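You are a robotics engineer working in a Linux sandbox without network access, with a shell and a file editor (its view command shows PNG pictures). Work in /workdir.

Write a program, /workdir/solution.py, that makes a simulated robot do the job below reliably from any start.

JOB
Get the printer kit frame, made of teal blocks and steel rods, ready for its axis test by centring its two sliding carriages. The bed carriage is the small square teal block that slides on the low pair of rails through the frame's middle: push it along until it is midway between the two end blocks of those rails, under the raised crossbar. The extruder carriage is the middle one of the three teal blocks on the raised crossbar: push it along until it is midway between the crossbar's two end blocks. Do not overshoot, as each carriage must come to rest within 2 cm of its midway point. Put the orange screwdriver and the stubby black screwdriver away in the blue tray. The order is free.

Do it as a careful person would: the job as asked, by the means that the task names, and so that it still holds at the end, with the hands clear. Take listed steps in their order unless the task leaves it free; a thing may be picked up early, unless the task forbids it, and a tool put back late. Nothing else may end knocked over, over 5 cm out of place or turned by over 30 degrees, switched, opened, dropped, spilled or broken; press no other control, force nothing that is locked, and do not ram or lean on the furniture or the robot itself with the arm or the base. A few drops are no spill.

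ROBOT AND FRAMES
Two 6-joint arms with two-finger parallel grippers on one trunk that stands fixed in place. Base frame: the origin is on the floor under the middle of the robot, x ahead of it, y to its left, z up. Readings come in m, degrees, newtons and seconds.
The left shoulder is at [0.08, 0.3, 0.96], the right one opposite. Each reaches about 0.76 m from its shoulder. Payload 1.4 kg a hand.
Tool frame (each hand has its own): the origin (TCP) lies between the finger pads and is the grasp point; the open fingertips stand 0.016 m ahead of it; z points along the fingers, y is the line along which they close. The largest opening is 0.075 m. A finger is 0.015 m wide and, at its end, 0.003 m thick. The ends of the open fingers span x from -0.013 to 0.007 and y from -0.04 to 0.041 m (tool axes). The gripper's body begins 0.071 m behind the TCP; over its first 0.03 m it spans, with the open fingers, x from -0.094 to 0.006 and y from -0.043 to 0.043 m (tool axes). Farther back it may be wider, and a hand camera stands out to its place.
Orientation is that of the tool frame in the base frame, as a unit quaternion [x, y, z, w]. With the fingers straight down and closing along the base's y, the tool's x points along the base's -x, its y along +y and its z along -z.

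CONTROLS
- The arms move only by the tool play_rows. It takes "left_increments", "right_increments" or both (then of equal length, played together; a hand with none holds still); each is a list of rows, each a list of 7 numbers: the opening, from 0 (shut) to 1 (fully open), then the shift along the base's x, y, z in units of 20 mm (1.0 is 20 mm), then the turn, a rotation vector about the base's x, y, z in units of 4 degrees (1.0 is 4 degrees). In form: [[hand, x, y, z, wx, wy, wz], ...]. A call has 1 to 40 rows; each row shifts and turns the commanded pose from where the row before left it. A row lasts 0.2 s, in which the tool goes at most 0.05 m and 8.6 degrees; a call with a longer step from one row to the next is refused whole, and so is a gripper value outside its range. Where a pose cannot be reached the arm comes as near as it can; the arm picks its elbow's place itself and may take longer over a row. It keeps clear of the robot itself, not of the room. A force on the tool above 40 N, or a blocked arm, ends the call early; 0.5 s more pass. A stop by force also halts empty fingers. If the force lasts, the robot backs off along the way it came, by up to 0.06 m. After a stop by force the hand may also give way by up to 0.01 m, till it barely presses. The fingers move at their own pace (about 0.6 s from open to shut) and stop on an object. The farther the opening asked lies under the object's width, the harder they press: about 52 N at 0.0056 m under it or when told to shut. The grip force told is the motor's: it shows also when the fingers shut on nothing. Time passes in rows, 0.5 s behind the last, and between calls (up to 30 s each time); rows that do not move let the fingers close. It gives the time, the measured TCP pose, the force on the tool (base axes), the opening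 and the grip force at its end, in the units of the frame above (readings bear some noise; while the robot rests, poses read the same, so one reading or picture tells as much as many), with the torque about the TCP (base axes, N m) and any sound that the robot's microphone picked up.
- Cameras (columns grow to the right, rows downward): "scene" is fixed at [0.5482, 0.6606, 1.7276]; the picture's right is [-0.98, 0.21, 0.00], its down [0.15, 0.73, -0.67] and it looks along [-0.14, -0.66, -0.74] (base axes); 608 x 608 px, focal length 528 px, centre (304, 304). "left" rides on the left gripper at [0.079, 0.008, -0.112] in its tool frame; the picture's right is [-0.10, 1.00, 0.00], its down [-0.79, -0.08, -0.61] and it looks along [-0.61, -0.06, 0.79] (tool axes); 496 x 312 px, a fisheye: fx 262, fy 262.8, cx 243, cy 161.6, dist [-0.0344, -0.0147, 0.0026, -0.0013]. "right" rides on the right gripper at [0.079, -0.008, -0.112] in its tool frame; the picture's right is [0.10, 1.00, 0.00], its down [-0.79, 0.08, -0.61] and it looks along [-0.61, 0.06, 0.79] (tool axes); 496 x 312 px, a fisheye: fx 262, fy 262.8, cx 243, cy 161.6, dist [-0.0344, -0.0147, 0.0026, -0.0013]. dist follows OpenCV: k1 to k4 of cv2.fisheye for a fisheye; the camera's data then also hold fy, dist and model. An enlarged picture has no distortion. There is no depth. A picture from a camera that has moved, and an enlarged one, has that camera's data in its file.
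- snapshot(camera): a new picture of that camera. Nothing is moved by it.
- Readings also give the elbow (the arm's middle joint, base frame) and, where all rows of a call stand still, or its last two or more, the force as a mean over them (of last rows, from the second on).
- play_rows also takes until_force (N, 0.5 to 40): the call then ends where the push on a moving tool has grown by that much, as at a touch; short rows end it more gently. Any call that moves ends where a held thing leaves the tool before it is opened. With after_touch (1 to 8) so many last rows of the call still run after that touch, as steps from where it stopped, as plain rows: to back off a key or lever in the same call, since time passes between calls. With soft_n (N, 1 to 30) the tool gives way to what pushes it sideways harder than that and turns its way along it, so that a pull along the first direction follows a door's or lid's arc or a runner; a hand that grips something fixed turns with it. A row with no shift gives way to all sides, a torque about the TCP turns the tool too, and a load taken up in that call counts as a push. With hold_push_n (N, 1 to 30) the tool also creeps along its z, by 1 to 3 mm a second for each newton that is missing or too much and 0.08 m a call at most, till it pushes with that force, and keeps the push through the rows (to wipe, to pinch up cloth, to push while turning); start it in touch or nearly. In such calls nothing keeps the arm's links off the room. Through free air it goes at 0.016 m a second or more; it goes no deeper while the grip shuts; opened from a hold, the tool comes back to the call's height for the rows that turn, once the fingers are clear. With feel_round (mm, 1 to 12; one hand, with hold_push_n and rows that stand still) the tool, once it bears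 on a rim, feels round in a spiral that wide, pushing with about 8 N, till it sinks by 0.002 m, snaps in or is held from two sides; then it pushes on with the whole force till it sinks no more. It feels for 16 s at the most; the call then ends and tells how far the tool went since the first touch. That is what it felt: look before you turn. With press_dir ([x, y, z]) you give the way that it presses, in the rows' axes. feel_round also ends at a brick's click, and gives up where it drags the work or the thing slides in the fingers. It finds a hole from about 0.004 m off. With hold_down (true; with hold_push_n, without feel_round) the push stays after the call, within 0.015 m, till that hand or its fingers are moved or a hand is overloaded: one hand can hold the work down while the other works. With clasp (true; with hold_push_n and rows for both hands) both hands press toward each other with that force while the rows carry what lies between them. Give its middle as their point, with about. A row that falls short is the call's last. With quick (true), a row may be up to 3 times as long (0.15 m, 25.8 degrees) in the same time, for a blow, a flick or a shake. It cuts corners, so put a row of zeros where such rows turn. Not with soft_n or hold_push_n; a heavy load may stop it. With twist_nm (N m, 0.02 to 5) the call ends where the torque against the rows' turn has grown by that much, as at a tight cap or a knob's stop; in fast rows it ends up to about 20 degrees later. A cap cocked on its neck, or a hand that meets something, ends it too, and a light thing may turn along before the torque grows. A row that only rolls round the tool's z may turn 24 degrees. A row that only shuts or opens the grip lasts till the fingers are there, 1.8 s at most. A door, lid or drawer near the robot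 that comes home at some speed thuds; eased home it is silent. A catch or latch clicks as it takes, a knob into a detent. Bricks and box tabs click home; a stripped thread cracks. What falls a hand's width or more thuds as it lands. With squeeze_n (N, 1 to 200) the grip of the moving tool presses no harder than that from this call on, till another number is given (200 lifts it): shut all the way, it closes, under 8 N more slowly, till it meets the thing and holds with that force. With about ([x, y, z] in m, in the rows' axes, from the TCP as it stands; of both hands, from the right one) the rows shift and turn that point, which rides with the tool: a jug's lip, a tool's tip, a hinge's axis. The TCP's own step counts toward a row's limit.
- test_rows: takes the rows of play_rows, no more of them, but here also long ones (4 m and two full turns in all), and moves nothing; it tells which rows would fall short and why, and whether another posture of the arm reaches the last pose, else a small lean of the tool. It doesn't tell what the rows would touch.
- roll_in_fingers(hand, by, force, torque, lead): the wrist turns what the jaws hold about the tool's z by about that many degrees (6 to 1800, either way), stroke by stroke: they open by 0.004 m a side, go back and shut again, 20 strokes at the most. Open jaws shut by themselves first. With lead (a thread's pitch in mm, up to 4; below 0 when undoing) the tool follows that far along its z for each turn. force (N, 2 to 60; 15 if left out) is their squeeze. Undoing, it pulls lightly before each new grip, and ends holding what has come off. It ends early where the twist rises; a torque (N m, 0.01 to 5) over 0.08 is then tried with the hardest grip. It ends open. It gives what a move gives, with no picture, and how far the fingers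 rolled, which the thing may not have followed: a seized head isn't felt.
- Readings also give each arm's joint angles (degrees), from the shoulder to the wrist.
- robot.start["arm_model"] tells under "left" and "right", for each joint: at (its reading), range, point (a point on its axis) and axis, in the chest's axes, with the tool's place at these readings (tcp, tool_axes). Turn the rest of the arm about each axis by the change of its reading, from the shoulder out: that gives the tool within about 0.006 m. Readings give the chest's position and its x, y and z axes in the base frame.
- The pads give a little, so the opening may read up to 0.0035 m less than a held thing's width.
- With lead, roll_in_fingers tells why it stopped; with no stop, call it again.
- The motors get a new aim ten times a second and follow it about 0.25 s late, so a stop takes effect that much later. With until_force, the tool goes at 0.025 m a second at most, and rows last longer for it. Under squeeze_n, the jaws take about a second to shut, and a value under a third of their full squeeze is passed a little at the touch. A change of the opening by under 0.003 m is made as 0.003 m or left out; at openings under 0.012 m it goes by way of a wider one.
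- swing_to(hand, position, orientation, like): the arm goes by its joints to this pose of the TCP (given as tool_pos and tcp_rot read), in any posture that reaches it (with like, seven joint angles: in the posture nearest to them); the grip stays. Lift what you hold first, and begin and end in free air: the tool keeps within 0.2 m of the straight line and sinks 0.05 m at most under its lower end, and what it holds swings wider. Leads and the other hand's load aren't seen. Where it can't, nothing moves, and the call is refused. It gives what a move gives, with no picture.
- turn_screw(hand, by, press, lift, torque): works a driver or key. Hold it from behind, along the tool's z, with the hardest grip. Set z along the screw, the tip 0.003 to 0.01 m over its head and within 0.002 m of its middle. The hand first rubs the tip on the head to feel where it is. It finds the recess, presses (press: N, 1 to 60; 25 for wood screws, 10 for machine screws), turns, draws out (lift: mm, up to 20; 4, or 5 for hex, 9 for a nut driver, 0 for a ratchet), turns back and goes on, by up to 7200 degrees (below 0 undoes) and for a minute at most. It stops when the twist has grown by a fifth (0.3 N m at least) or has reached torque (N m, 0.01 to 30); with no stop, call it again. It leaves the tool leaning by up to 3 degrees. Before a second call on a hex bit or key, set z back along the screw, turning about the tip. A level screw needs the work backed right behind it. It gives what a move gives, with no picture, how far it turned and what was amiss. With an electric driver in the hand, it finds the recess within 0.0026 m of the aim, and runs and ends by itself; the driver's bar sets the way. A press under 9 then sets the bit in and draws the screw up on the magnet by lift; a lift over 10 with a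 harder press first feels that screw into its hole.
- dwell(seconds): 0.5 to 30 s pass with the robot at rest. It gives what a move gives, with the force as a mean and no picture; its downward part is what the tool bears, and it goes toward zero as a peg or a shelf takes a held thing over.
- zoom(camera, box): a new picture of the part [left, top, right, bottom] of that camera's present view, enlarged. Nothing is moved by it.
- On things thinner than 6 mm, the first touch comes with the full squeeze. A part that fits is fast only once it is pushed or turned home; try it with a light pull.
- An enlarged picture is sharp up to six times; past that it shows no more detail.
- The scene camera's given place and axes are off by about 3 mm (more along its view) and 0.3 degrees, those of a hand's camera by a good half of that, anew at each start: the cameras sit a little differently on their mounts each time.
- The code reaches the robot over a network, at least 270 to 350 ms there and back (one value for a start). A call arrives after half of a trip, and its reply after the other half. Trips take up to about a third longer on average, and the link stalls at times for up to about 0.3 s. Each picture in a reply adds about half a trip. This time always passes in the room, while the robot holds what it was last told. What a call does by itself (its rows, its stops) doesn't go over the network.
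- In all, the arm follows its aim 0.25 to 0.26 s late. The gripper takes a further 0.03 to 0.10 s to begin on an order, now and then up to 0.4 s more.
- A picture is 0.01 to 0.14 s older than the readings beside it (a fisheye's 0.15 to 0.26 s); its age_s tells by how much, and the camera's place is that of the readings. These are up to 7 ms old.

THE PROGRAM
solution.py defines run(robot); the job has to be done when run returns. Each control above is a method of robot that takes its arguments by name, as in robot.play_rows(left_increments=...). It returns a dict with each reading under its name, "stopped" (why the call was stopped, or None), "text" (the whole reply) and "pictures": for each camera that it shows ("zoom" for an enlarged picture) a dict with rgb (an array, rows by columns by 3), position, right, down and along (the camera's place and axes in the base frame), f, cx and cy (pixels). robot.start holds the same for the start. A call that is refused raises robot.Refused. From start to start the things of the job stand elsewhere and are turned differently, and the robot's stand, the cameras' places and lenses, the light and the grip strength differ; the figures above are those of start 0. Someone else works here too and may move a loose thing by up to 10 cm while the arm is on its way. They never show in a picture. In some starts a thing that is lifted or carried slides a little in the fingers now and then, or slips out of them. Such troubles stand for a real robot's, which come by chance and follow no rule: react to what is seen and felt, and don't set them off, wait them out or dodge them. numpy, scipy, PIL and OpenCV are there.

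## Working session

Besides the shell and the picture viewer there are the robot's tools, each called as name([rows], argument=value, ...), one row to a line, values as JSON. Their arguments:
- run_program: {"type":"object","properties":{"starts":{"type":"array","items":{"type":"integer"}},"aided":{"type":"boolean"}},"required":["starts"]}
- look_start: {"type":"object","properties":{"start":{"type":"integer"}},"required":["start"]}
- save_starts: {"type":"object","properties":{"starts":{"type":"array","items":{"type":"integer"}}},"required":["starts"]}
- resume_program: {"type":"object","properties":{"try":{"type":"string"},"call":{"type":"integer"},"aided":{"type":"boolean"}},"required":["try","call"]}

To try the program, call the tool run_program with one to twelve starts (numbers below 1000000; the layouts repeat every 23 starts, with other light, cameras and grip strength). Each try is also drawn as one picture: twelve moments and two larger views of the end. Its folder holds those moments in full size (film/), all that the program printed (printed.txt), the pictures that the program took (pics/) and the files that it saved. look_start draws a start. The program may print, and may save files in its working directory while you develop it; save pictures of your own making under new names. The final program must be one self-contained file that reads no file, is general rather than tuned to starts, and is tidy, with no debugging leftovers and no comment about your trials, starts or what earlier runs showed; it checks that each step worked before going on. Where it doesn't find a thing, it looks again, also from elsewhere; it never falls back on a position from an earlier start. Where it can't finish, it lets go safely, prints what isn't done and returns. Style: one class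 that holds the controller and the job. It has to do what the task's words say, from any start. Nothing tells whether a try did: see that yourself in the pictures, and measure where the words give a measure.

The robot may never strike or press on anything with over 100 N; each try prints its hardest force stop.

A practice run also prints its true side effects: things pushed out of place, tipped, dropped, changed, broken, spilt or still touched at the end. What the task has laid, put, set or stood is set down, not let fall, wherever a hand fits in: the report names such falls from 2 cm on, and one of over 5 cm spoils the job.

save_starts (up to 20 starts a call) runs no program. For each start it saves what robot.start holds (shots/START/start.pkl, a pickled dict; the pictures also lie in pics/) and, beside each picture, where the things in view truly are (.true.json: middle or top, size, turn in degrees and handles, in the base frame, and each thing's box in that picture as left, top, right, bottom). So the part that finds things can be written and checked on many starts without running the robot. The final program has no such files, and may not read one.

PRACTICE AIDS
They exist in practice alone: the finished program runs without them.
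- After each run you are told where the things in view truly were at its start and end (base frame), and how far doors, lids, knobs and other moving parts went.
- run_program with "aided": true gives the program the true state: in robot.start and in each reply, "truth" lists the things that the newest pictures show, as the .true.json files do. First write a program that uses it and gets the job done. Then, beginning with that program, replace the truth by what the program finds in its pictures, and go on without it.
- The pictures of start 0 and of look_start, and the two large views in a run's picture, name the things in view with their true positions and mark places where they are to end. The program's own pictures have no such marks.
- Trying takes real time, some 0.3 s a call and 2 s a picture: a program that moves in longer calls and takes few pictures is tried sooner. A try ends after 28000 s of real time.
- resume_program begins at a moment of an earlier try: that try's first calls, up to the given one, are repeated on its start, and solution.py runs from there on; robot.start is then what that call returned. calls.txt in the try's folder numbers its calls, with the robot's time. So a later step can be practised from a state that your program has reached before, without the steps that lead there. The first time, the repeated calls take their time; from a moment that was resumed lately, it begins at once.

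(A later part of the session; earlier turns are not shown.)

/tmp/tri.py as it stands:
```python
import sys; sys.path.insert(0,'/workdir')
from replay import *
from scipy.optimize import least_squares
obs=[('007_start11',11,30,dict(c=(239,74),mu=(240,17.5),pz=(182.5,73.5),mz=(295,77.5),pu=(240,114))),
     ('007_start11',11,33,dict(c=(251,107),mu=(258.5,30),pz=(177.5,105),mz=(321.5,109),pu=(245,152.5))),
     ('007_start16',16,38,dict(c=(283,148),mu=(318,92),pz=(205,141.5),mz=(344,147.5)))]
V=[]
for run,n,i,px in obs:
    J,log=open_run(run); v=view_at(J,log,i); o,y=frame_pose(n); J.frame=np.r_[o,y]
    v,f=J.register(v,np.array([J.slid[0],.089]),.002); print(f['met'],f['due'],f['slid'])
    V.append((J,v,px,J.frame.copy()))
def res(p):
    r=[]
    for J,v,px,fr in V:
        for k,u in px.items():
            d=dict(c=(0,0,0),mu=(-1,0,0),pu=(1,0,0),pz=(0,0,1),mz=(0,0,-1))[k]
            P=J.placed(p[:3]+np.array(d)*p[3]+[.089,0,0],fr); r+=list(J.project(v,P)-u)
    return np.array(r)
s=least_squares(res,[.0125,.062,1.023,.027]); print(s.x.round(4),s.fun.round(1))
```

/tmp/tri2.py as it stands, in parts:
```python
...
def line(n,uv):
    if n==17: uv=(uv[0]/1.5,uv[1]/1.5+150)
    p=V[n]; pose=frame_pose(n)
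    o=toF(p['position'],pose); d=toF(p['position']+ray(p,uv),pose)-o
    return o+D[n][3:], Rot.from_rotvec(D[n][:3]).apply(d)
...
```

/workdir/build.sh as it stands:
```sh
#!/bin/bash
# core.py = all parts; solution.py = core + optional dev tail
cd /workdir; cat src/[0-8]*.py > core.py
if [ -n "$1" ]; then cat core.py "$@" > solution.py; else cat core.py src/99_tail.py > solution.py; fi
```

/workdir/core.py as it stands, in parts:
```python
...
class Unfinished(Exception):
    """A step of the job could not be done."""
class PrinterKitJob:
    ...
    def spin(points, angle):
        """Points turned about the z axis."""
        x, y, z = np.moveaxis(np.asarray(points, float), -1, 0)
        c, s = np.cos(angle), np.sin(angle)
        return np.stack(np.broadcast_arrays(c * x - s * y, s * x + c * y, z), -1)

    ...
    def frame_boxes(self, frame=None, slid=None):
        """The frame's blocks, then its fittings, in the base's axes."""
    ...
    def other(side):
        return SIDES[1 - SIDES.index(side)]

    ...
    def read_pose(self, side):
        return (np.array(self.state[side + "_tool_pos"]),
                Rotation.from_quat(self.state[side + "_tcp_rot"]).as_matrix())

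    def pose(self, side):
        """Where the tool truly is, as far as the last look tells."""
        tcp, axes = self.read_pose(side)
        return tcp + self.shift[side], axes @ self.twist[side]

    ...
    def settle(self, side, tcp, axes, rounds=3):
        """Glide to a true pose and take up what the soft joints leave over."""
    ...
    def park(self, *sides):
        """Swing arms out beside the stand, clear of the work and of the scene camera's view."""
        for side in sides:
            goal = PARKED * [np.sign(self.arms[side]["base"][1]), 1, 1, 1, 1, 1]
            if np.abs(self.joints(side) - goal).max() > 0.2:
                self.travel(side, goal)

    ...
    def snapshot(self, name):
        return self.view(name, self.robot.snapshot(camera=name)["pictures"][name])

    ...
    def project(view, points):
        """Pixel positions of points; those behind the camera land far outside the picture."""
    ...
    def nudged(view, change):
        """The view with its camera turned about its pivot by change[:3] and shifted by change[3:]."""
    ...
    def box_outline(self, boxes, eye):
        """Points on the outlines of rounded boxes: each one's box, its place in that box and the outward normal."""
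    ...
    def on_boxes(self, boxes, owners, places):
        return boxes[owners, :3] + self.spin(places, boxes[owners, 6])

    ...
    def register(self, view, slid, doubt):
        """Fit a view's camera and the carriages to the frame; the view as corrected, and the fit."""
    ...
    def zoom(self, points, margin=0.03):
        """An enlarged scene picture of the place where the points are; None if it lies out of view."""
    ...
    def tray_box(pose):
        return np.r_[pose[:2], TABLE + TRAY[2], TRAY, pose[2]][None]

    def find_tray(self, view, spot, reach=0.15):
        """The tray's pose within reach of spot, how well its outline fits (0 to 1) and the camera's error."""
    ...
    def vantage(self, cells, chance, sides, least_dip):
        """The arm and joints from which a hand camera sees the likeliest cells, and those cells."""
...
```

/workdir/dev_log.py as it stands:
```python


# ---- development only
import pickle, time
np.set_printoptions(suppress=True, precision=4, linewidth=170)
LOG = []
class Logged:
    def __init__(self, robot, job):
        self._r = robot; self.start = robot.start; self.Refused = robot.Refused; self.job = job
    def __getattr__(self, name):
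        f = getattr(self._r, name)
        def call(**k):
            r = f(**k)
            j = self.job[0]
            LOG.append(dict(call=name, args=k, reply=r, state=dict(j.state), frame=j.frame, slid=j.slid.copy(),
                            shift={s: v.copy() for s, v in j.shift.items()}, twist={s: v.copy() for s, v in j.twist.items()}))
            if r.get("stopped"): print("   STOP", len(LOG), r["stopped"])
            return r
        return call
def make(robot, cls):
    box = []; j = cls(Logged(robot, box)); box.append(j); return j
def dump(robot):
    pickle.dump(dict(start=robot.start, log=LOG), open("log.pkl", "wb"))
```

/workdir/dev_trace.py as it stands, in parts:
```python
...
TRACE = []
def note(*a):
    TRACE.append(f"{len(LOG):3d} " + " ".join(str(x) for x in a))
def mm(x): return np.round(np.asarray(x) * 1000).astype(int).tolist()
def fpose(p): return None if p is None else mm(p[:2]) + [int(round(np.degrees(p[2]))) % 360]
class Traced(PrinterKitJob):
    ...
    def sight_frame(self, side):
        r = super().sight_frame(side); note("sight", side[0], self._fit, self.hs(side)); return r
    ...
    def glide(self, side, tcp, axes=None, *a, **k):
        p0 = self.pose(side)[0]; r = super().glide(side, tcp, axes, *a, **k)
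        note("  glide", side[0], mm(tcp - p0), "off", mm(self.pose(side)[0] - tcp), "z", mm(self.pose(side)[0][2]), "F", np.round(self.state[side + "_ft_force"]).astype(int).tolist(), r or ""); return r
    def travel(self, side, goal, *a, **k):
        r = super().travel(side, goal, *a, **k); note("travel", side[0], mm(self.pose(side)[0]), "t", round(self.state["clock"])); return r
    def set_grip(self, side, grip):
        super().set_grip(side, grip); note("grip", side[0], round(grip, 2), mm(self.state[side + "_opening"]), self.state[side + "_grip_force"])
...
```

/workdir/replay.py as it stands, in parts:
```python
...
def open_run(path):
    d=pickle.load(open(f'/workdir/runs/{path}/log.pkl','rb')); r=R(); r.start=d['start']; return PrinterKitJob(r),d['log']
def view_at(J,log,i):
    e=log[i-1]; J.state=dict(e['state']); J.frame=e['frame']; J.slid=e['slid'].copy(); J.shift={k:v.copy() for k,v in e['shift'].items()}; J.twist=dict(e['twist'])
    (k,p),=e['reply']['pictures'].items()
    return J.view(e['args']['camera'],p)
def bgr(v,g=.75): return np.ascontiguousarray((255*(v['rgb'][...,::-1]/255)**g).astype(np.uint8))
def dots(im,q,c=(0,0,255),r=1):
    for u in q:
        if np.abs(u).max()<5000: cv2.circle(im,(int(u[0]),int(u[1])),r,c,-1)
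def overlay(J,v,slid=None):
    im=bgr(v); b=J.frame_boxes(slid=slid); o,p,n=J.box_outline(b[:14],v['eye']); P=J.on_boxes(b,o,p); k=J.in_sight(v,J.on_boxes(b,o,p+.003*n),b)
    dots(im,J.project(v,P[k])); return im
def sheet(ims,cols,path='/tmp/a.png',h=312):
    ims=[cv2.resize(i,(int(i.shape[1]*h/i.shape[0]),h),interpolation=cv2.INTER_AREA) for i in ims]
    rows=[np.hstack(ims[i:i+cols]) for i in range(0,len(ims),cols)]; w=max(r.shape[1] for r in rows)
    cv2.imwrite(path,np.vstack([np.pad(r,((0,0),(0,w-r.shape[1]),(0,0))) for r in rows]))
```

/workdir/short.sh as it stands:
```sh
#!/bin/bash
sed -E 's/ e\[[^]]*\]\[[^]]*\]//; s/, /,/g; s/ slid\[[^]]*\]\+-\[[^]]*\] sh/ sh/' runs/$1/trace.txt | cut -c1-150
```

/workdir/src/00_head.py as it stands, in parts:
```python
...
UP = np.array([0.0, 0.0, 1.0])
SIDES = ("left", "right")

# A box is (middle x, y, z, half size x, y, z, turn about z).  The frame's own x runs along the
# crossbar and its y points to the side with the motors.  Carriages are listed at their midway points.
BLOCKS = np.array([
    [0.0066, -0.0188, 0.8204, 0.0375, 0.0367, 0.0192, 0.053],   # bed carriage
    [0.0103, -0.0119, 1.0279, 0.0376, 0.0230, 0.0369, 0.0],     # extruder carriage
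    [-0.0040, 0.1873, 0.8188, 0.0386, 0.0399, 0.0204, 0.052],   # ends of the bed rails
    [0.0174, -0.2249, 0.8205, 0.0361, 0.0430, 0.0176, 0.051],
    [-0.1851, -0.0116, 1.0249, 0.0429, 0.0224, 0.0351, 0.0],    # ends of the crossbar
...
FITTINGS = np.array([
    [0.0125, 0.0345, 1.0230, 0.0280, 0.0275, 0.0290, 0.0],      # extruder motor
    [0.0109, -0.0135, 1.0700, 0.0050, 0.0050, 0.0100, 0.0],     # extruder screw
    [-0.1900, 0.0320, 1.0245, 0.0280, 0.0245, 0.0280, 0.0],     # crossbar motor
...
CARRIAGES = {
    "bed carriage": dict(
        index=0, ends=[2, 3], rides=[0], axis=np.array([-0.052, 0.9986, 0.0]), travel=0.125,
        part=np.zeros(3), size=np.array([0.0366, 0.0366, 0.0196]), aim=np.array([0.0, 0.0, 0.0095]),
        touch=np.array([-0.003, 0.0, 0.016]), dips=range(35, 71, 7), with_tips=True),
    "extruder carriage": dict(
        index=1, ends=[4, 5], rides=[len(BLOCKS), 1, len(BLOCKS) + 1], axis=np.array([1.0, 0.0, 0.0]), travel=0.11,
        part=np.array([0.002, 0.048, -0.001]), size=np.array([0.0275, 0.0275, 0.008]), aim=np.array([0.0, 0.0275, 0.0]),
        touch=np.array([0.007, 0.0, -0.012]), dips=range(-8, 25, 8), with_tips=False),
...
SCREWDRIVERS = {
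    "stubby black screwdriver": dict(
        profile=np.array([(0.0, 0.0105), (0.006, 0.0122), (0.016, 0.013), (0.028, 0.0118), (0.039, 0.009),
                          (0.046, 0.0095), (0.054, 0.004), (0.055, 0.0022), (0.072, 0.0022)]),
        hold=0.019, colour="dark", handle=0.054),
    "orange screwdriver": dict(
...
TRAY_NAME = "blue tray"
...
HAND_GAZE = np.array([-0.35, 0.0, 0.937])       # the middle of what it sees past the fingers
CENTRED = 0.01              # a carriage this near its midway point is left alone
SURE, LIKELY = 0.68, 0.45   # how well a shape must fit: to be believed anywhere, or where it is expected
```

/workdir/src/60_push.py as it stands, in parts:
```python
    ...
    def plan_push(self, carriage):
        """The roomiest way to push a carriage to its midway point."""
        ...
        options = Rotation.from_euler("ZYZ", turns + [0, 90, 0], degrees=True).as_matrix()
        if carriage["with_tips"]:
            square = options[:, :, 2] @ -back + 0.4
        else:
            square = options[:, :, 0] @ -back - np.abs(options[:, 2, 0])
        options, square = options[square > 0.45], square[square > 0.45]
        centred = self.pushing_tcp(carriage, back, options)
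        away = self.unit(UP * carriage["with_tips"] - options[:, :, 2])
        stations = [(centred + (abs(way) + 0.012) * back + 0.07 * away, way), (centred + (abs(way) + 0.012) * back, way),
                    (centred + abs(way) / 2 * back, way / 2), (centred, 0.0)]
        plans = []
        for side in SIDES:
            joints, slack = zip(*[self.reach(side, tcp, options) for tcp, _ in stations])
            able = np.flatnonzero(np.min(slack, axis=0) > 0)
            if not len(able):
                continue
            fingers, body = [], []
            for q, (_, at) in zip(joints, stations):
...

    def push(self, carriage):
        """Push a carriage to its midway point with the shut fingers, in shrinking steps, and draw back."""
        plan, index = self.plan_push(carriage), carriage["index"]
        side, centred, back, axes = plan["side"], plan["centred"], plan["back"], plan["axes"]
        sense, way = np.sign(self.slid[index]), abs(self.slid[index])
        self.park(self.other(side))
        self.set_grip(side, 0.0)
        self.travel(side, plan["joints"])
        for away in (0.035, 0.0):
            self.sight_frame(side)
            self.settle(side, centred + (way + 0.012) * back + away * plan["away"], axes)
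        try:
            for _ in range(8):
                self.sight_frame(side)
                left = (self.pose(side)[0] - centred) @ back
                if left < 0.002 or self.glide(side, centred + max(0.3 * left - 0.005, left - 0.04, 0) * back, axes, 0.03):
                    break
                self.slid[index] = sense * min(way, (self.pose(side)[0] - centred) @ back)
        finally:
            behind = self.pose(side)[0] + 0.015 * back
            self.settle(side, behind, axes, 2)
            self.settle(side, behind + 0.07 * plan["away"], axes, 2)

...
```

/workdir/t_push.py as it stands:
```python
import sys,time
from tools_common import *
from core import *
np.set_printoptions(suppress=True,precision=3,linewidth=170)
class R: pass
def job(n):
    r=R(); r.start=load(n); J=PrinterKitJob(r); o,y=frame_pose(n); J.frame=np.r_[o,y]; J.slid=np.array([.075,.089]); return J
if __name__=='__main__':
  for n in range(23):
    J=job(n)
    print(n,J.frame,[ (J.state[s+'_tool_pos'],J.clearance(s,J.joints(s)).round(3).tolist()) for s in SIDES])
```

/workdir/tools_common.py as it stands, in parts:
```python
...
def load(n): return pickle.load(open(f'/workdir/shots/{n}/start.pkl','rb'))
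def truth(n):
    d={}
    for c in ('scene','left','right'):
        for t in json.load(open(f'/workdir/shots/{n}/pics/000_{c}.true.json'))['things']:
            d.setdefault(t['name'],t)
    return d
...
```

```bash
cd /workdir && ./short.sh 007_start11 | sed -n 1,60p; cat >> /tmp/tri.py <<'E'
ims=[]
for J,v,px,fr in V:
    im=overlay(J,v,np.array([0,.089])); b=J.frame_boxes(slid=np.array([0,.089]))[14]
    import itertools
    C=np.array(list(itertools.product((-1,1),repeat=3)))*b[3:6]; P=b[:3]+J.spin(C,b[6]); q=J.project(v,P)
    for a in range(8):
        for c in range(a):
            if (C[a]!=C[c]).sum()==1: cv2.line(im,tuple(q[a].astype(int).tolist()),tuple(q[c].astype(int).tolist()),(0,255,0),1)
    ims.append(im)
sheet(ims,2,h=500)
E
python3 /tmp/tri.py
```

```text
  1 travel l [62,562,948] t 6
  2 travel r [62,-560,950] t 10
  3 gauge s 0 True [75,89] -> [75,89] 126/181 sd[2,2,2] slid[75,89]+-[1.3,2.5]
  3 PUSH 0 left [0.015 0.036 0.341 1.052]
  4 grip l 0.0 0 41.3
  5 travel l [595,178,908] t 22
  6 sight l 151/227 sd[1,1,1] sh[1,5,-6] tw[-0.1,0.4,1.6]
  7   glide l [14,-13,-31] off [1,1,0] z 871 F [-5,2,0] 
  8 sight l 130/210 sd[1,1,1] sh[0,5,-6] tw[-1.0,0.3,2.1]
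  9   glide l [10,-8,-34] off [0,-1,-1] z 837 F [-7,2,1] 
 10 sight l 101/179 sd[1,1,1] sh[-1,5,-5] tw[-1.0,0.2,1.9]
 11   glide l [30,-26,0] off [-4,8,-2] z 836 F [-5,3,1] 
 12 sight l 100/168 sd[1,1,1] sh[0,5,-5] tw[-0.9,0.8,2.0]
 13   glide l [27,-30,2] off [2,4,-1] z 837 F [2,1,0] 
 14 sight l 78/131 sd[1,1,2] sh[0,7,-4] tw[-0.7,1.2,1.6]
 15   glide l [9,-15,0] off [0,0,0] z 838 F [-12,5,0] 
 16 sight l 65/113 sd[2,1,2] sh[0,5,-3] tw[-0.5,1.5,2.2]
 17   glide l [-11,10,0] off [9,-11,0] z 839 F [12,-4,-1] 
 18   glide l [-9,11,0] off [-1,-5,1] z 840 F [15,-4,-1] 
 19   glide l [-19,19,65] off [-4,0,-6] z 898 F [9,-3,0] 
 20   glide l [4,0,6] off [-3,1,-5] z 899 F [-2,0,-2] 
 21 travel l [65,567,958] t 49
 22 gauge s 0 True [0,89] -> [-4,89] 126/182 sd[2,2,2] slid[-4,89]+-[1.1,2.5]
 23 gauge s 1 True [-4,89] -> [-4,89] 206/273 sd[2,2,2] slid[-3,89]+-[1.2,1.8]
 23 PUSH 1 left [0.028 0.058 0.307 0.956]
 24 grip l 0.0 0 40.8
 25 travel l [706,252,1027] t 60
 26 sight l 125/163 sd[1,1,1] sh[-4,3,-9] tw[0.8,-0.4,2.5]
 27   glide l [39,-15,2] off [-1,-1,3] z 1026 F [-9,-1,1] 
 28   glide l [1,1,-3] off [2,0,2] z 1025 F [-3,0,0] 
 29   glide l [-2,0,-2] off [1,0,-3] z 1020 F [4,0,1] 
 30 sight l 116/143 sd[1,1,1] sh[-3,3,-10] tw[0.8,-0.4,2.6]
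 31   glide l [29,-16,4] off [-1,-1,2] z 1025 F [-12,0,2] 
 32   glide l [1,1,-2] off [-1,-1,1] z 1024 F [-5,0,1] 
 33 sight l 87/125 sd[1,1,2] sh[-3,3,-11] tw[0.9,-0.2,2.6]
 34   glide l [-28,-29,0] off [9,15,-5] z 1018 F [12,2,-1] 
 35 sight l 97/145 sd[1,1,1] sh[-4,6,-12] tw[1.2,-0.4,2.6]
 36   glide l [-24,-33,6] off [4,12,-6] z 1017 F [9,3,-3] 
 37 sight l 120/170 sd[1,1,1] sh[-4,7,-12] tw[1.0,-0.6,2.8]
 38   glide l [-24,-32,6] off [2,8,-7] z 1016 F [7,6,0] 
 39 sight l 129/165 sd[1,1,1] sh[-5,8,-11] tw[0.8,-0.7,2.7]
 40   glide l [-9,-16,6] off [3,9,-6] z 1017 F [-2,8,-2] 
 41 sight l 135/168 sd[1,1,1] sh[-5,8,-10] tw[0.6,-1.0,2.6]
 42   glide l [-3,-9,4] off [2,7,-4] z 1019 F [-1,10,0] 
 43 sight l 136/169 sd[1,1,1] sh[-5,8,-10] tw[0.6,-1.2,2.6]
 44   glide l [-2,-7,4] off [1,4,-4] z 1019 F [-6,12,-2] 
 45 sight l 121/172 sd[1,1,1] sh[-5,6,-10] tw[0.6,-1.6,2.5]
 46   glide l [-1,-3,4] off [-2,-5,-3] z 1020 F [-9,10,-2] 
 47 sight l 139/173 sd[1,1,1] sh[-5,5,-11] tw[0.6,-1.8,2.5]
 48   glide l [11,11,0] off [-5,-14,5] z 1024 F [-9,8,-2] 
 49   glide l [5,14,-5] off [-4,-13,5] z 1025 F [-3,3,-1] 
 50   glide l [-57,46,-5] off [-7,-23,8] z 1028 F [4,0,-1] 
 51   glide l [7,23,-8] off [-1,-1,3] z 1022 F [3,0,-1] 
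 52 travel l [58,569,943] t 100
 53 gauge s 1 True [-4,-5] -> [-4,-21] 208/289 sd[2,2,2] slid[-3,-21]+-[1.2,1.4]
 53 PUSH 1 left [0.024 0.041 0.489 0.974]
 54 grip l 0.0 0 41.5
 55 travel l [568,107,1029] t 111
 56 sight l 141/199 sd[1,1,1] sh[-4,5,-6] tw[-0.2,0.8,1.9]
 57   glide l [30,-17,-11] off [-3,2,-1] z 1022 F [-7,3,2] 
122 142 [-0.004  0.089]
95 127 [-0.004  0.089]
93 123 [-0.008  0.089]
[0.014 0.063 1.02  0.029] [  1.3  -1.4  -5.3   2.5   0.1   5.6   3.8  -8.2   4.5   0.1   1.9  -3.6 -11.4   5.2   0.7   5.8   5.9  -9.6  11.4  -2.1  -1.2  -8.3  -2.6  14.2  -3.8  -2.2   3.9  -6.3]
```

View /tmp/a.png

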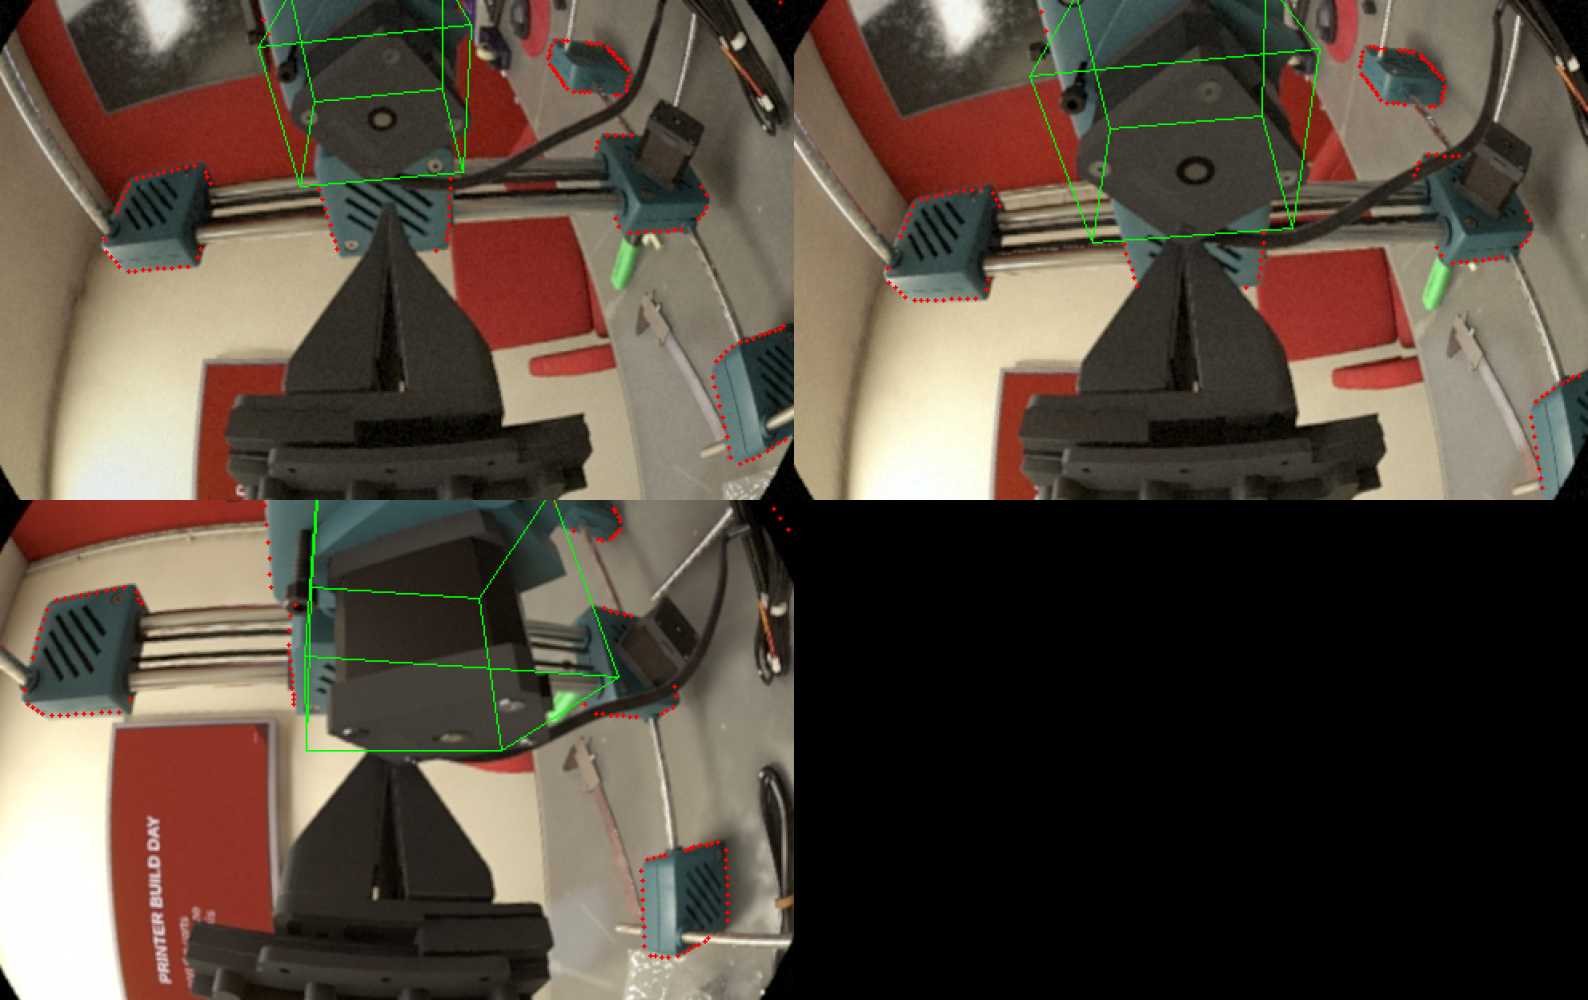

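```bash
cd /workdir && python3 - <<'E'
import json
for t in json.load(open('shots/0/pics/000_scene.true.json'))['things']:
    if any(k in t['name'] for k in ('screwdriver','tray','carriage','plunger')): print(t)
E
cat runs/007_start16/printed.txt | tail -20; ./short.sh 007_start16 | sed -n '/tray s/,$p' | head -80
```

```text
{'name': 'black stubby screwdriver', 'centre': [0.544, -0.148, 0.753], 'size': [0.072, 0.026, 0.026], 'yaw': -45.0, 'tilt': 0, 'foot_top_z': [0.74, 0.766], 'box': [235, 328, 252, 344]}
{'name': 'finished parts tray', 'centre': [0.26, 0.175, 0.754], 'size': [0.13, 0.12, 0.028], 'yaw': -148.0, 'tilt': 0, 'foot_top_z': [0.74, 0.768], 'box': [353, 396, 436, 471]}
{'name': 'orange screwdriver', 'centre': [0.438, -0.042, 0.748], 'size': [0.112, 0.016, 0.016], 'yaw': -45.0, 'tilt': 0, 'foot_top_z': [0.74, 0.756], 'box': [269, 351, 312, 375]}
{'name': 'bed carriage', 'centre': [0.667, 0.118, 0.824], 'handles': [[0.667, 0.117, 0.836]], 'moves': 'slides', 'axis': [0.74, -0.67, 0.0], 'now': -0.075, 'shut_open': [-0.125, 0.12], 'box': [159, 399, 214, 453]}
{'name': 'extruder carriage', 'centre': [0.775, 0.147, 1.031], 'handles': [[0.783, 0.137, 1.052]], 'moves': 'slides', 'axis': [0.71, 0.71, 0.0], 'now': 0.1, 'shut_open': [-0.085, 0.115], 'box': [55, 350, 137, 422]}
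{'name': 'inner tension plunger', 'centre': [0.532, 0.227, 0.821], 'moves': 'slides', 'axis': [0.74, -0.67, 0.0], 'now': 0.0, 'shut_open': [0.0, 0.002]}
{'name': 'outer tension plunger', 'centre': [0.544, 0.24, 0.821], 'moves': 'slides', 'axis': [0.74, -0.67, 0.0], 'now': 0.0, 'shut_open': [0.0, 0.002], 'box': [257, 471, 265, 478]}
Traceback (most recent call last):
  File "solution.py", line 1286, in run
    J.run()
    ~~~~~^^
  File "solution.py", line 1225, in run
    self.put_away(name)
    ~~~~~~~~~~~~~^^^^^^
  File "solution.py", line 1202, in put_away
    self.search(thing)
    ~~~~~~~~~~~^^^^^^^
  File "solution.py", line 923, in search
    raise Unfinished(f"the {name} was not found")
<run_path>.Unfinished: the stubby black screwdriver was not found

 93 tray s [350,-180] [337,-56,150] 0.87 [-0.0,0.1,0.0] [0,0,1]
 95 tool s orange [350,-180] 0.14 [411,-326,250] 0.0
 96 tool s orange [590,-180] 0.14 [714,-319,202] 0.1
 97 tool s orange [270,-400] 0.14 None 0.0
 98 tool s orange [330,-600] 0.14 [426,-478,108] 0.06
 99 travel r [217,-635,841] t 204
100 sight r 87/155 sd[1,3,1] sh[-8,4,-8] tw[1.8,0.0,0.2]
100 tool r orange [270,-600] 0.14 [379,-539,250] 0.0
102 travel r [268,-357,901] t 216
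103 sight r 80/138 sd[1,1,2] sh[-6,3,-8] tw[1.3,-1.6,0.2]
103 tool r orange [270,-340] 0.14 [275,-358,269] 0.92
103 GRASP orange screwdriver right [ 0.24  0.07 -0.97] -1.0 [12,5]
104 grip r 0.48 36 0.0
105 travel r [272,-352,815] t 226
106 sight r 66/140 sd[2,1,2] sh[-1,8,-5] tw[0.1,-1.5,0.4]
106 tool r orange [275,-358] 0.025 [276,-351,269] 0.8
107   glide r [-2,2,1] off [2,-1,0] z 819 F [4,0,-1] 
108   glide r [-2,1,0] off [-1,0,0] z 819 F [3,0,-1] 
109 sight r 75/140 sd[1,1,2] sh[-1,8,-6] tw[-0.3,-1.3,0.7]
109 tool r orange [276,-351] 0.025 [276,-350,269] 0.79
110   glide r [1,1,-34] off [1,-1,3] z 788 F [0,-1,2] 
111   glide r [-1,1,-3] off [0,1,0] z 784 F [0,0,2] 
112 sight r 72/132 sd[2,1,2] sh[1,6,-8] tw[-0.8,-1.5,1.1]
112 tool r orange [276,-350] 0.025 [279,-352,271] 0.84
113   glide r [1,-1,-27] off [-1,0,0] z 757 F [-2,0,4] 
114 grip r 0.0 15 54.6
115   glide r [1,-1,64] off [-5,1,-4] z 815 F [1,0,-4] 
116 travel r [310,-67,827] t 245
117 sight r 66/81 sd[2,3,3] sh[-4,3,-7] tw[-0.2,-1.6,-0.5]
117 tray r [337,-56] [339,-58,151] 0.92 [0.7,-0.2,-0.0] [0,0,9]
118   glide r [4,7,-11] off [0,0,0] z 824 F [-6,-5,0] 
119   glide r [0,0,-30] off [1,3,2] z 797 F [-2,-2,2] 
120   glide r [-1,-3,-2] off [1,1,0] z 794 F [-3,-1,2] 
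121   glide r [-1,-1,-30] off [0,1,5] z 769 F [0,0,7] 
122   glide r [0,-1,-5] off [1,1,5] z 769 F [-2,-1,9] 
123 grip r 0.32 25 0.1
124   glide r [0,0,60] off [-7,-6,-18] z 812 F [0,-1,-2] 
125 sight r 62/72 sd[3,3,3] sh[-6,4,-5] tw[-0.5,-1.5,-0.5]
125 tool r orange [314,-62] 0.025 [318,-60,13] 0.86
127 tray s [350,-60] [336,-57,151] 0.89 [-0.0,0.1,-0.0] [0,0,1]
129 tool s dark [350,-200] 0.14 [403,-105,227] 0.26
130 tool s dark [590,-180] 0.14 [702,-286,274] 0.49
131 tool s dark [270,-420] 0.14 [350,-499,314] 0.23
132 tool s dark [330,-600] 0.14 [438,-723,302] 0.46
133 travel r [211,-511,880] t 273
134 sight r 90/166 sd[1,2,2] sh[-11,3,1] tw[1.4,-0.0,0.6]
134 tool r dark [230,-500] 0.14 [261,-518,277] 0.61
135 travel r [271,-346,860] t 280
136 sight r 40/68 sd[1,2,4] sh[-3,1,-2] tw[1.3,-0.5,0.2]
136 tool r dark [230,-320] 0.14 [217,-388,81] 0.4
138 travel r [211,-597,876] t 294
139 sight r 59/107 sd[2,2,3] sh[-5,4,-2] tw[1.4,-0.9,0.3]
139 tool r dark [190,-600] 0.14 [266,-531,80] 0.43
141 travel r [340,-81,878] t 310
142 sight r 0/0 sd[8,8,8] sh[-5,4,-2] tw[1.4,-0.9,0.3]
142 tool r dark [350,-80] 0.14 [329,-135,142] 0.46
143 travel r [633,-250,900] t 318
144 sight r 126/168 sd[1,1,1] sh[-4,10,-3] tw[-1.1,-0.6,0.3]
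144 tool r dark [590,-300] 0.14 [690,-285,93] 0.67
145 travel r [525,-49,832] t 326
146 sight r 0/0 sd[8,8,8] sh[-4,10,-3] tw[-1.1,-0.6,0.3]
146 tool r dark [550,20] 0.14 [497,-47,87] 0.42
147 travel r [427,-210,896] t 334
148 sight r 121/149 sd[2,1,2] sh[-2,9,-5] tw[-1.6,-0.1,0.1]
148 tool r dark [410,-280] 0.14 [484,-318,301] 0.52
149 travel r [59,-550,949] t 344
151 travel l [235,-98,884] t 354
152 sight l 41/44 sd[4,7,6] sh[-4,-1,3] tw[-1.7,0.1,0.4]
152 tool l dark [170,-120] 0.14 [223,-30,105] 0.36
152 Traceback (most recent call last):
  File "solution.py",line 1286,in run
    J.run()
    ~~~~~^^
  File "solution.py",line 1225,in run
    self.put_away(name)
    ~~~~~~~~~~~~~^^^^^^
  File "solution.py",line 1202,in put_away
    self.search(thing)
    ~~~~~~~~~~~^^^^^^^
  File "solution.py",line 923,in search
```

```bash
cd /workdir && cat > /tmp/tr.py <<'E'
import sys; sys.path.insert(0,'/workdir')
from t_things import *
J,log=open_run('007_start16'); ims=[]
for i in (117,125):
    v,f=J.register(view_at(J,log,i),J.slid,.004); print(f['error'],f['left'])
    p,m,e=J.find_tray(v,np.array([.337,-.056,0])); print(p,m,e,truth(16)['finished parts tray'])
    for vv,c in ((v,(0,255,0)),(J.nudged(v,e),(0,0,255))):
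        im=bgr(v); b=J.tray_box(p); o,pl,n=J.box_outline(b,vv['eye']); dots(im,J.project(vv,J.on_boxes(b,o,pl)),c); ims.append(im)
sheet(ims,2,h=480)
E
python3 /tmp/tr.py
```

```text
[-0.012 -0.013  0.015 -0.006  0.001  0.002] [0.01  0.006 0.004 0.002 0.003 0.003]
[ 0.339 -0.054  2.633] 0.9082969432314411 [ 0.009 -0.001 -0.     0.    -0.     0.007] {'name': 'finished parts tray', 'centre': [0.337, -0.062, 0.754], 'size': [0.13, 0.12, 0.028], 'yaw': -29.0, 'tilt': 0, 'foot_top_z': [0.74, 0.768], 'box': [370, 427, 464, 501]}
[ 0.     0.    -0.001 -0.002  0.003 -0.005] [0.011 0.006 0.006 0.003 0.004 0.003]
[ 0.337 -0.055  2.635] 0.9026548672566371 [ 0.001 -0.002 -0.     0.    -0.     0.004] {'name': 'finished parts tray', 'centre': [0.337, -0.062, 0.754], 'size': [0.13, 0.12, 0.028], 'yaw': -29.0, 'tilt': 0, 'foot_top_z': [0.74, 0.768], 'box': [370, 427, 464, 501]}
```

View /tmp/a.png

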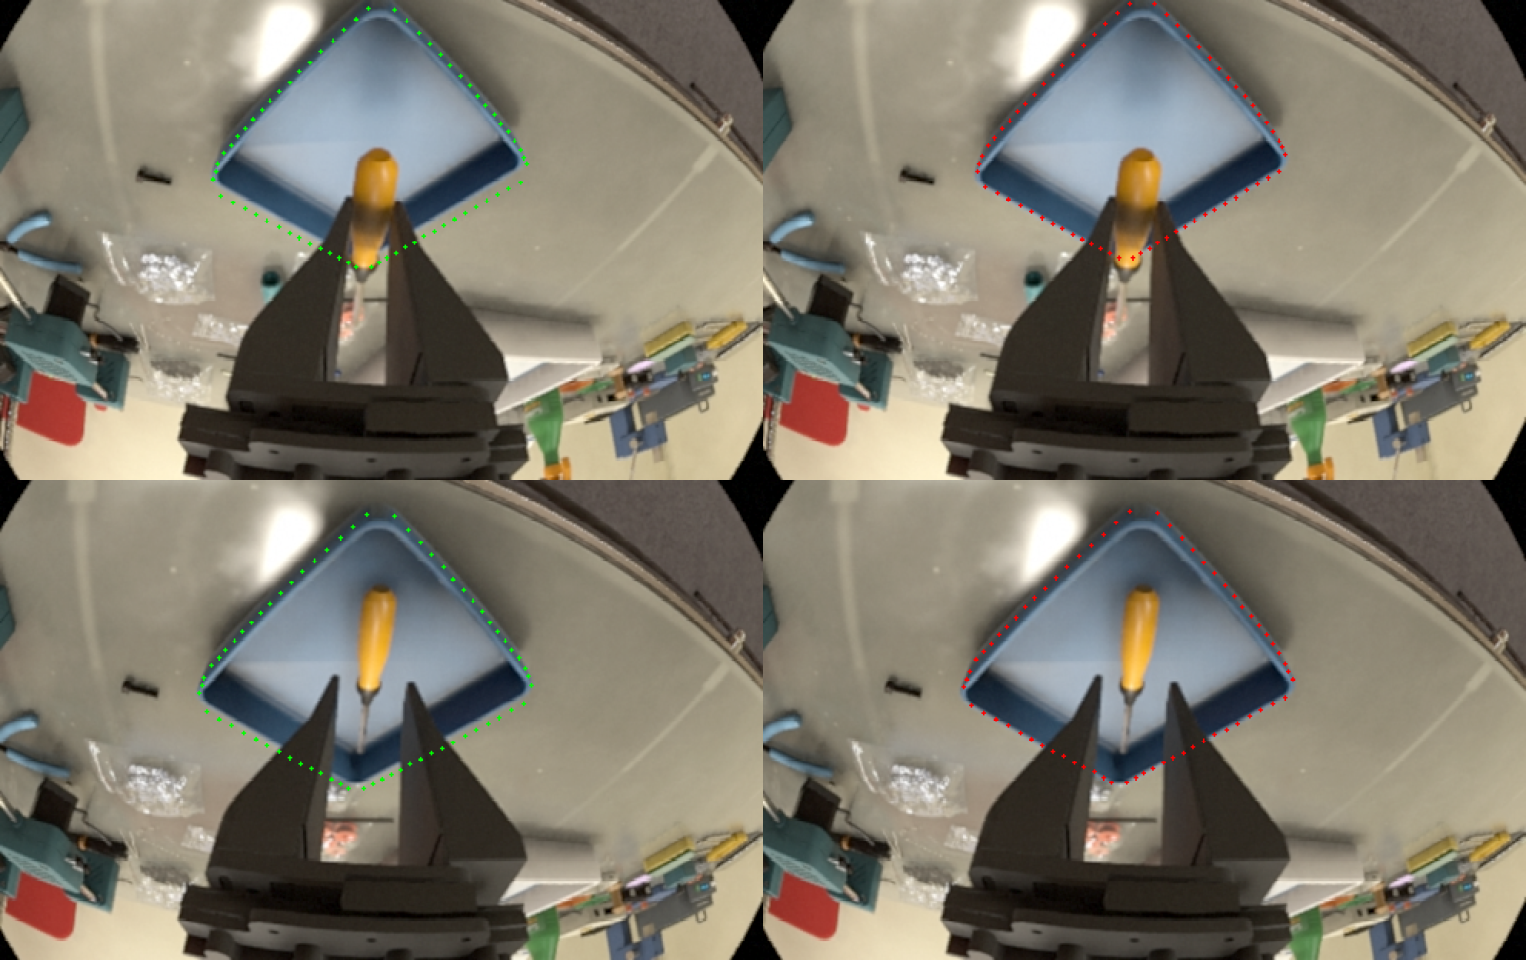

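```bash
cd /workdir && python3 - <<'E'
import re
s=open('src/00_head.py').read()
s=s.replace("[0.0125, 0.0345, 1.0230, 0.0280, 0.0275, 0.0290, 0.0],      # extruder motor","[0.0135, 0.0355, 1.0210, 0.0285, 0.0275, 0.0290, 0.0],      # extruder motor")
s=s.replace("[0.0109, -0.0135, 1.0700, 0.0050, 0.0050, 0.0100, 0.0],     # extruder screw","[0.0103, -0.0120, 1.0730, 0.0050, 0.0050, 0.0100, 0.0],     # extruder screw")
s=s.replace("part=np.zeros(3), size=np.array([0.0366, 0.0366, 0.0196]), aim=np.array([0.0, 0.0, 0.0095])","part=np.zeros(3), size=BLOCKS[0, 3:6], aim=np.array([0.0, 0.0, 0.007])")
s=s.replace("part=np.array([0.002, 0.048, -0.001]), size=np.array([0.0275, 0.0275, 0.008])","part=np.array([0.003, 0.047, -0.006]), size=np.array([0.030, 0.0275, 0.008])")
s=s.replace("CENTRED = 0.01              # a carriage this near its midway point is left alone","""RUN_UP = 0.014              # the gap between fingers and carriage before a push
CENTRED = 0.008             # a carriage this near its midway point is left alone
TOLERATED = 0.016           # and this near it is in place, even allowing for the cameras' error""")
open('src/00_head.py','w').write(s)

s=open('src/60_push.py').read()
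s=s.replace("""        stations = [(centred + (abs(way) + 0.012) * back + 0.07 * away, way), (centred + (abs(way) + 0.012) * back, way),
                    (centred + abs(way) / 2 * back, way / 2), (centred, 0.0)]""","""        behind = centred + (abs(way) + RUN_UP) * back
        stations = [(behind + 0.07 * away, way), (behind, way), (centred + abs(way) / 2 * back, way / 2), (centred, 0.0)]""")
a=s.index("    def push(self"); 
s=s[:a]+'''    def carriage_zoom(self, carriage):
        return self.zoom(self.frame_boxes()[[carriage["index"], *carriage["ends"]], :3], 0.06)

    def push(self, carriage):
        """Bring the shut fingers behind a carriage, push it to its midway point and draw back."""
        plan = self.plan_push(carriage)
        side, back, axes = plan["side"], plan["back"], plan["axes"]
        behind = plan["centred"] + (abs(self.slid[carriage["index"]]) + RUN_UP) * back
        self.park(self.other(side))
        self.set_grip(side, 0.0)
        self.travel(side, plan["joints"])
        try:
            for away in (0.035, 0.0):
                self.sight_frame(side)
                self.settle(side, behind + away * plan["away"], axes)
            self.nudge(carriage, plan)
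        finally:
            tcp = self.pose(side)[0]
            tcp = tcp + np.clip((behind - tcp) @ back, 0.0, 0.03) * back
            self.glide(side, tcp)
            self.settle(side, tcp + 0.07 * plan["away"], axes, 2)

    def nudge(self, carriage, plan):
        """Push along the rails in shrinking steps, with a look at the carriage after each."""
        index, side, back = carriage["index"], plan["side"], plan["back"]
        sense, way = np.sign(self.slid[index]), abs(self.slid[index])
        reckoned = plan["centred"] - self.shift[side]
        lag = 0.0
        for _ in range(10):
            left = (self.read_pose(side)[0] - reckoned) @ back
            if left < way - 0.005:
                self.slid[index] = sense * (left + lag)
                if self.gauge(self.carriage_zoom(carriage), carriage) or self.gauge(self.snapshot(side), carriage):
                    lag = min(sense * self.slid[index] - left, 0.012)
            left += lag
            if left < 0.004 or self.glide(side, self.pose(side)[0] - max(0.55 * left, min(left, 0.01)) * back, speed=0.03):
                return

    def measure(self, carriage):
        """Measure a carriage's way from its midway point: with the scene camera, or else with a hand's."""
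        self.park(*SIDES)
        view, block = self.carriage_zoom(carriage), self.frame_boxes()[[carriage["index"]]]
        corners = self.on_boxes(block, np.zeros(8, int), CORNERS * (block[0, 3:6] + 0.006))
        for _ in range(4):
            if self.gauge(view, carriage):
                return abs(self.slid[carriage["index"]])
            side, joints, _ = self.vantage(corners, np.ones(8), SIDES, 0)
            self.park(self.other(side))
            self.travel(side, joints)
            view = self.snapshot(side)
        raise Unfinished("no camera shows where it stands")

    def centre(self, name):
        """Push a carriage until a look shows it at its midway point."""
        carriage = CARRIAGES[name]
        way = self.measure(carriage)
        for _ in range(3):
            if way <= CENTRED:
                break
            try:
                self.push(carriage)
            except Unfinished:
                if self.measure(carriage) > TOLERATED:
                    raise
                return
            way = self.measure(carriage)
        if way > TOLERATED:
            raise Unfinished(f"it rests {way * 100:.1f} cm from its midway point")
'''
open('src/60_push.py','w').write(s)
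s=open('src/00_head.py').read()
s=s.replace('SIDES = ("left", "right")\n','SIDES = ("left", "right")\nCORNERS = np.array(list(itertools.product((-1, 1), repeat=3)))\n')
open('src/00_head.py','w').write(s)
E
cat > dev_aid.py <<'E'

# ---- aided diagnostics: truth is logged; search falls back on it so that later stages get data
TRUE = {}
TN = {"stubby black screwdriver": "black stubby screwdriver", "orange screwdriver": "orange screwdriver", TRAY_NAME: "finished parts tray"}
def upd(r):
    for t in r.get("truth") or []: TRUE[t["name"]] = t
def tslid():
    return mm([-TRUE.get("bed carriage", {}).get("now", 9), TRUE.get("extruder carriage", {}).get("now", 9) - 0.0103])
class Aided(Traced):
    def gauge(self, view, carriage):
        upd(LOG[-1]["reply"]); r = super().gauge(view, carriage); TRACE[-1] += f" TRUE{tslid()}"; return r
    def search(self, name, *a):
        upd(self.robot.start)
        for e in LOG: upd(e["reply"])
        try: p = super().search(name, *a)
        except Unfinished: p = None
        for e in LOG: upd(e["reply"])
        t = TRUE.get(TN[name])
        if t and name != TRAY_NAME and (p is None or np.linalg.norm(p[:2] - t["centre"][:2]) > 0.045):
            tool = SCREWDRIVERS[name]; y = np.radians(t["yaw"])
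            p = np.r_[t["centre"][:2] - (tool["profile"][-1, 0] / 2 - tool["hold"]) * np.array([np.cos(y), np.sin(y)]), y]
            note("SUBSTITUTE", name, fpose(p)); self.last_seen[name] = p
        return p
Traced = Aided
E
./build.sh dev_log.py dev_trace.py dev_aid.py; python3 /tmp/p.py 2>&1 | head -16
```

```text
0 bed l z [ 0.39 -0.52 -0.75] x [-0.9  0.  -0.5] q [-13.  35.  86.  19.  -3. -48.] [0.013 0.037 0.218 0.944] 2 1.4 0.0
0 ext l z [ 0.36 -0.93  0.  ] x [-0.9 -0.4  0. ] q [  7.  49.  81. -40.  31. -90.] [0.027 0.057 0.376 0.934] 2 0.1 0.0
1 bed l z [ 0.36 -0.55 -0.75] x [-0.8 -0.5  0. ] q [-19.  35.  89.  15.  -4. -95.] [0.011 0.029 0.266 0.968] 2 0.7 0.0
1 ext l z [ 0.36 -0.93  0.  ] x [-0.9 -0.4  0. ] q [ -1.  48.  82. -40.  23. -90.] [0.027 0.057 0.366 0.934] 2 0.2 0.0
6 bed l z [ 0.36 -0.55 -0.75] x [-0.6  0.5 -0.6] q [ 4. 33. 86. 21. 10. -3.] [0.016 0.033 0.439 0.968] 2 1.4 0.0
6 ext l z [ 0.48 -0.87  0.  ] x [-0.9 -0.5  0. ] q [ 19.  51.  78. -39.  35. -90.] [0.029 0.055 0.317 0.875] 2 0.1 0.0
2 bed r z [ 0.4  -0.52 -0.75] x [-0.5  0.6 -0.7] q [  1.  18. 106.  28.  32.  45.] [0.017 0.03  0.748 0.937] 16 1.8 1.0
2 ext r z [ 0.54 -0.8  -0.28] x [-0.8 -0.6  0. ] q [  9.  43.  68.  13.  60. -60.] [0.032 0.047 0.249 0.829] 16 0.2 1.8
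7 bed r z [ 0.4  -0.52 -0.75] x [-0.5  0.6 -0.7] q [-6. 28. 92. 29. 28. 38.] [0.017 0.031 0.807 0.937] 15 2.0 0.8
7 ext r z [ 0.56 -0.83  0.  ] x [-0.8 -0.6  0. ] q [  3.  56.  67. -33.  59. -90.] [0.031 0.052 0.258 0.829] 14 0.1 0.8
9 bed r z [ 0.4  -0.52 -0.75] x [-0.5  0.6 -0.7] q [ 1. 28. 91. 33. 32. 45.] [0.017 0.03  0.749 0.937] 16 1.8 0.9
9 ext r z [ 0.61 -0.78 -0.14] x [-0.8 -0.6  0. ] q [  8.  51.  65. -10.  59. -76.] [0.032 0.047 0.27  0.788] 14 0.1 1.2
21 bed r z [ 0.4  -0.52 -0.75] x [-0.5  0.6 -0.7] q [ 1. 40. 73. 39. 32. 45.] [0.017 0.03  0.749 0.937] 7 1.6 0.9
21 ext r z [ 0.81 -0.59  0.  ] x [-0.6 -0.8  0. ] q [  5.  52.  76. -37.  41. -90.] [0.038 0.039 0.293 0.588] 14 0.1 1.0
0 l [ 0.12  0.14 -0.98] [13.  4. 14. 17.] 0.3 r [ 0.    0.28 -0.96] [24.  5.  4.  8.] 0.1
1 r [ 0.24  0.14 -0.96] [12.  4. 14. 16.] 0.2 r [ 0.    0.28 -0.96] [24.  5.  8.  6.] 0.1
```

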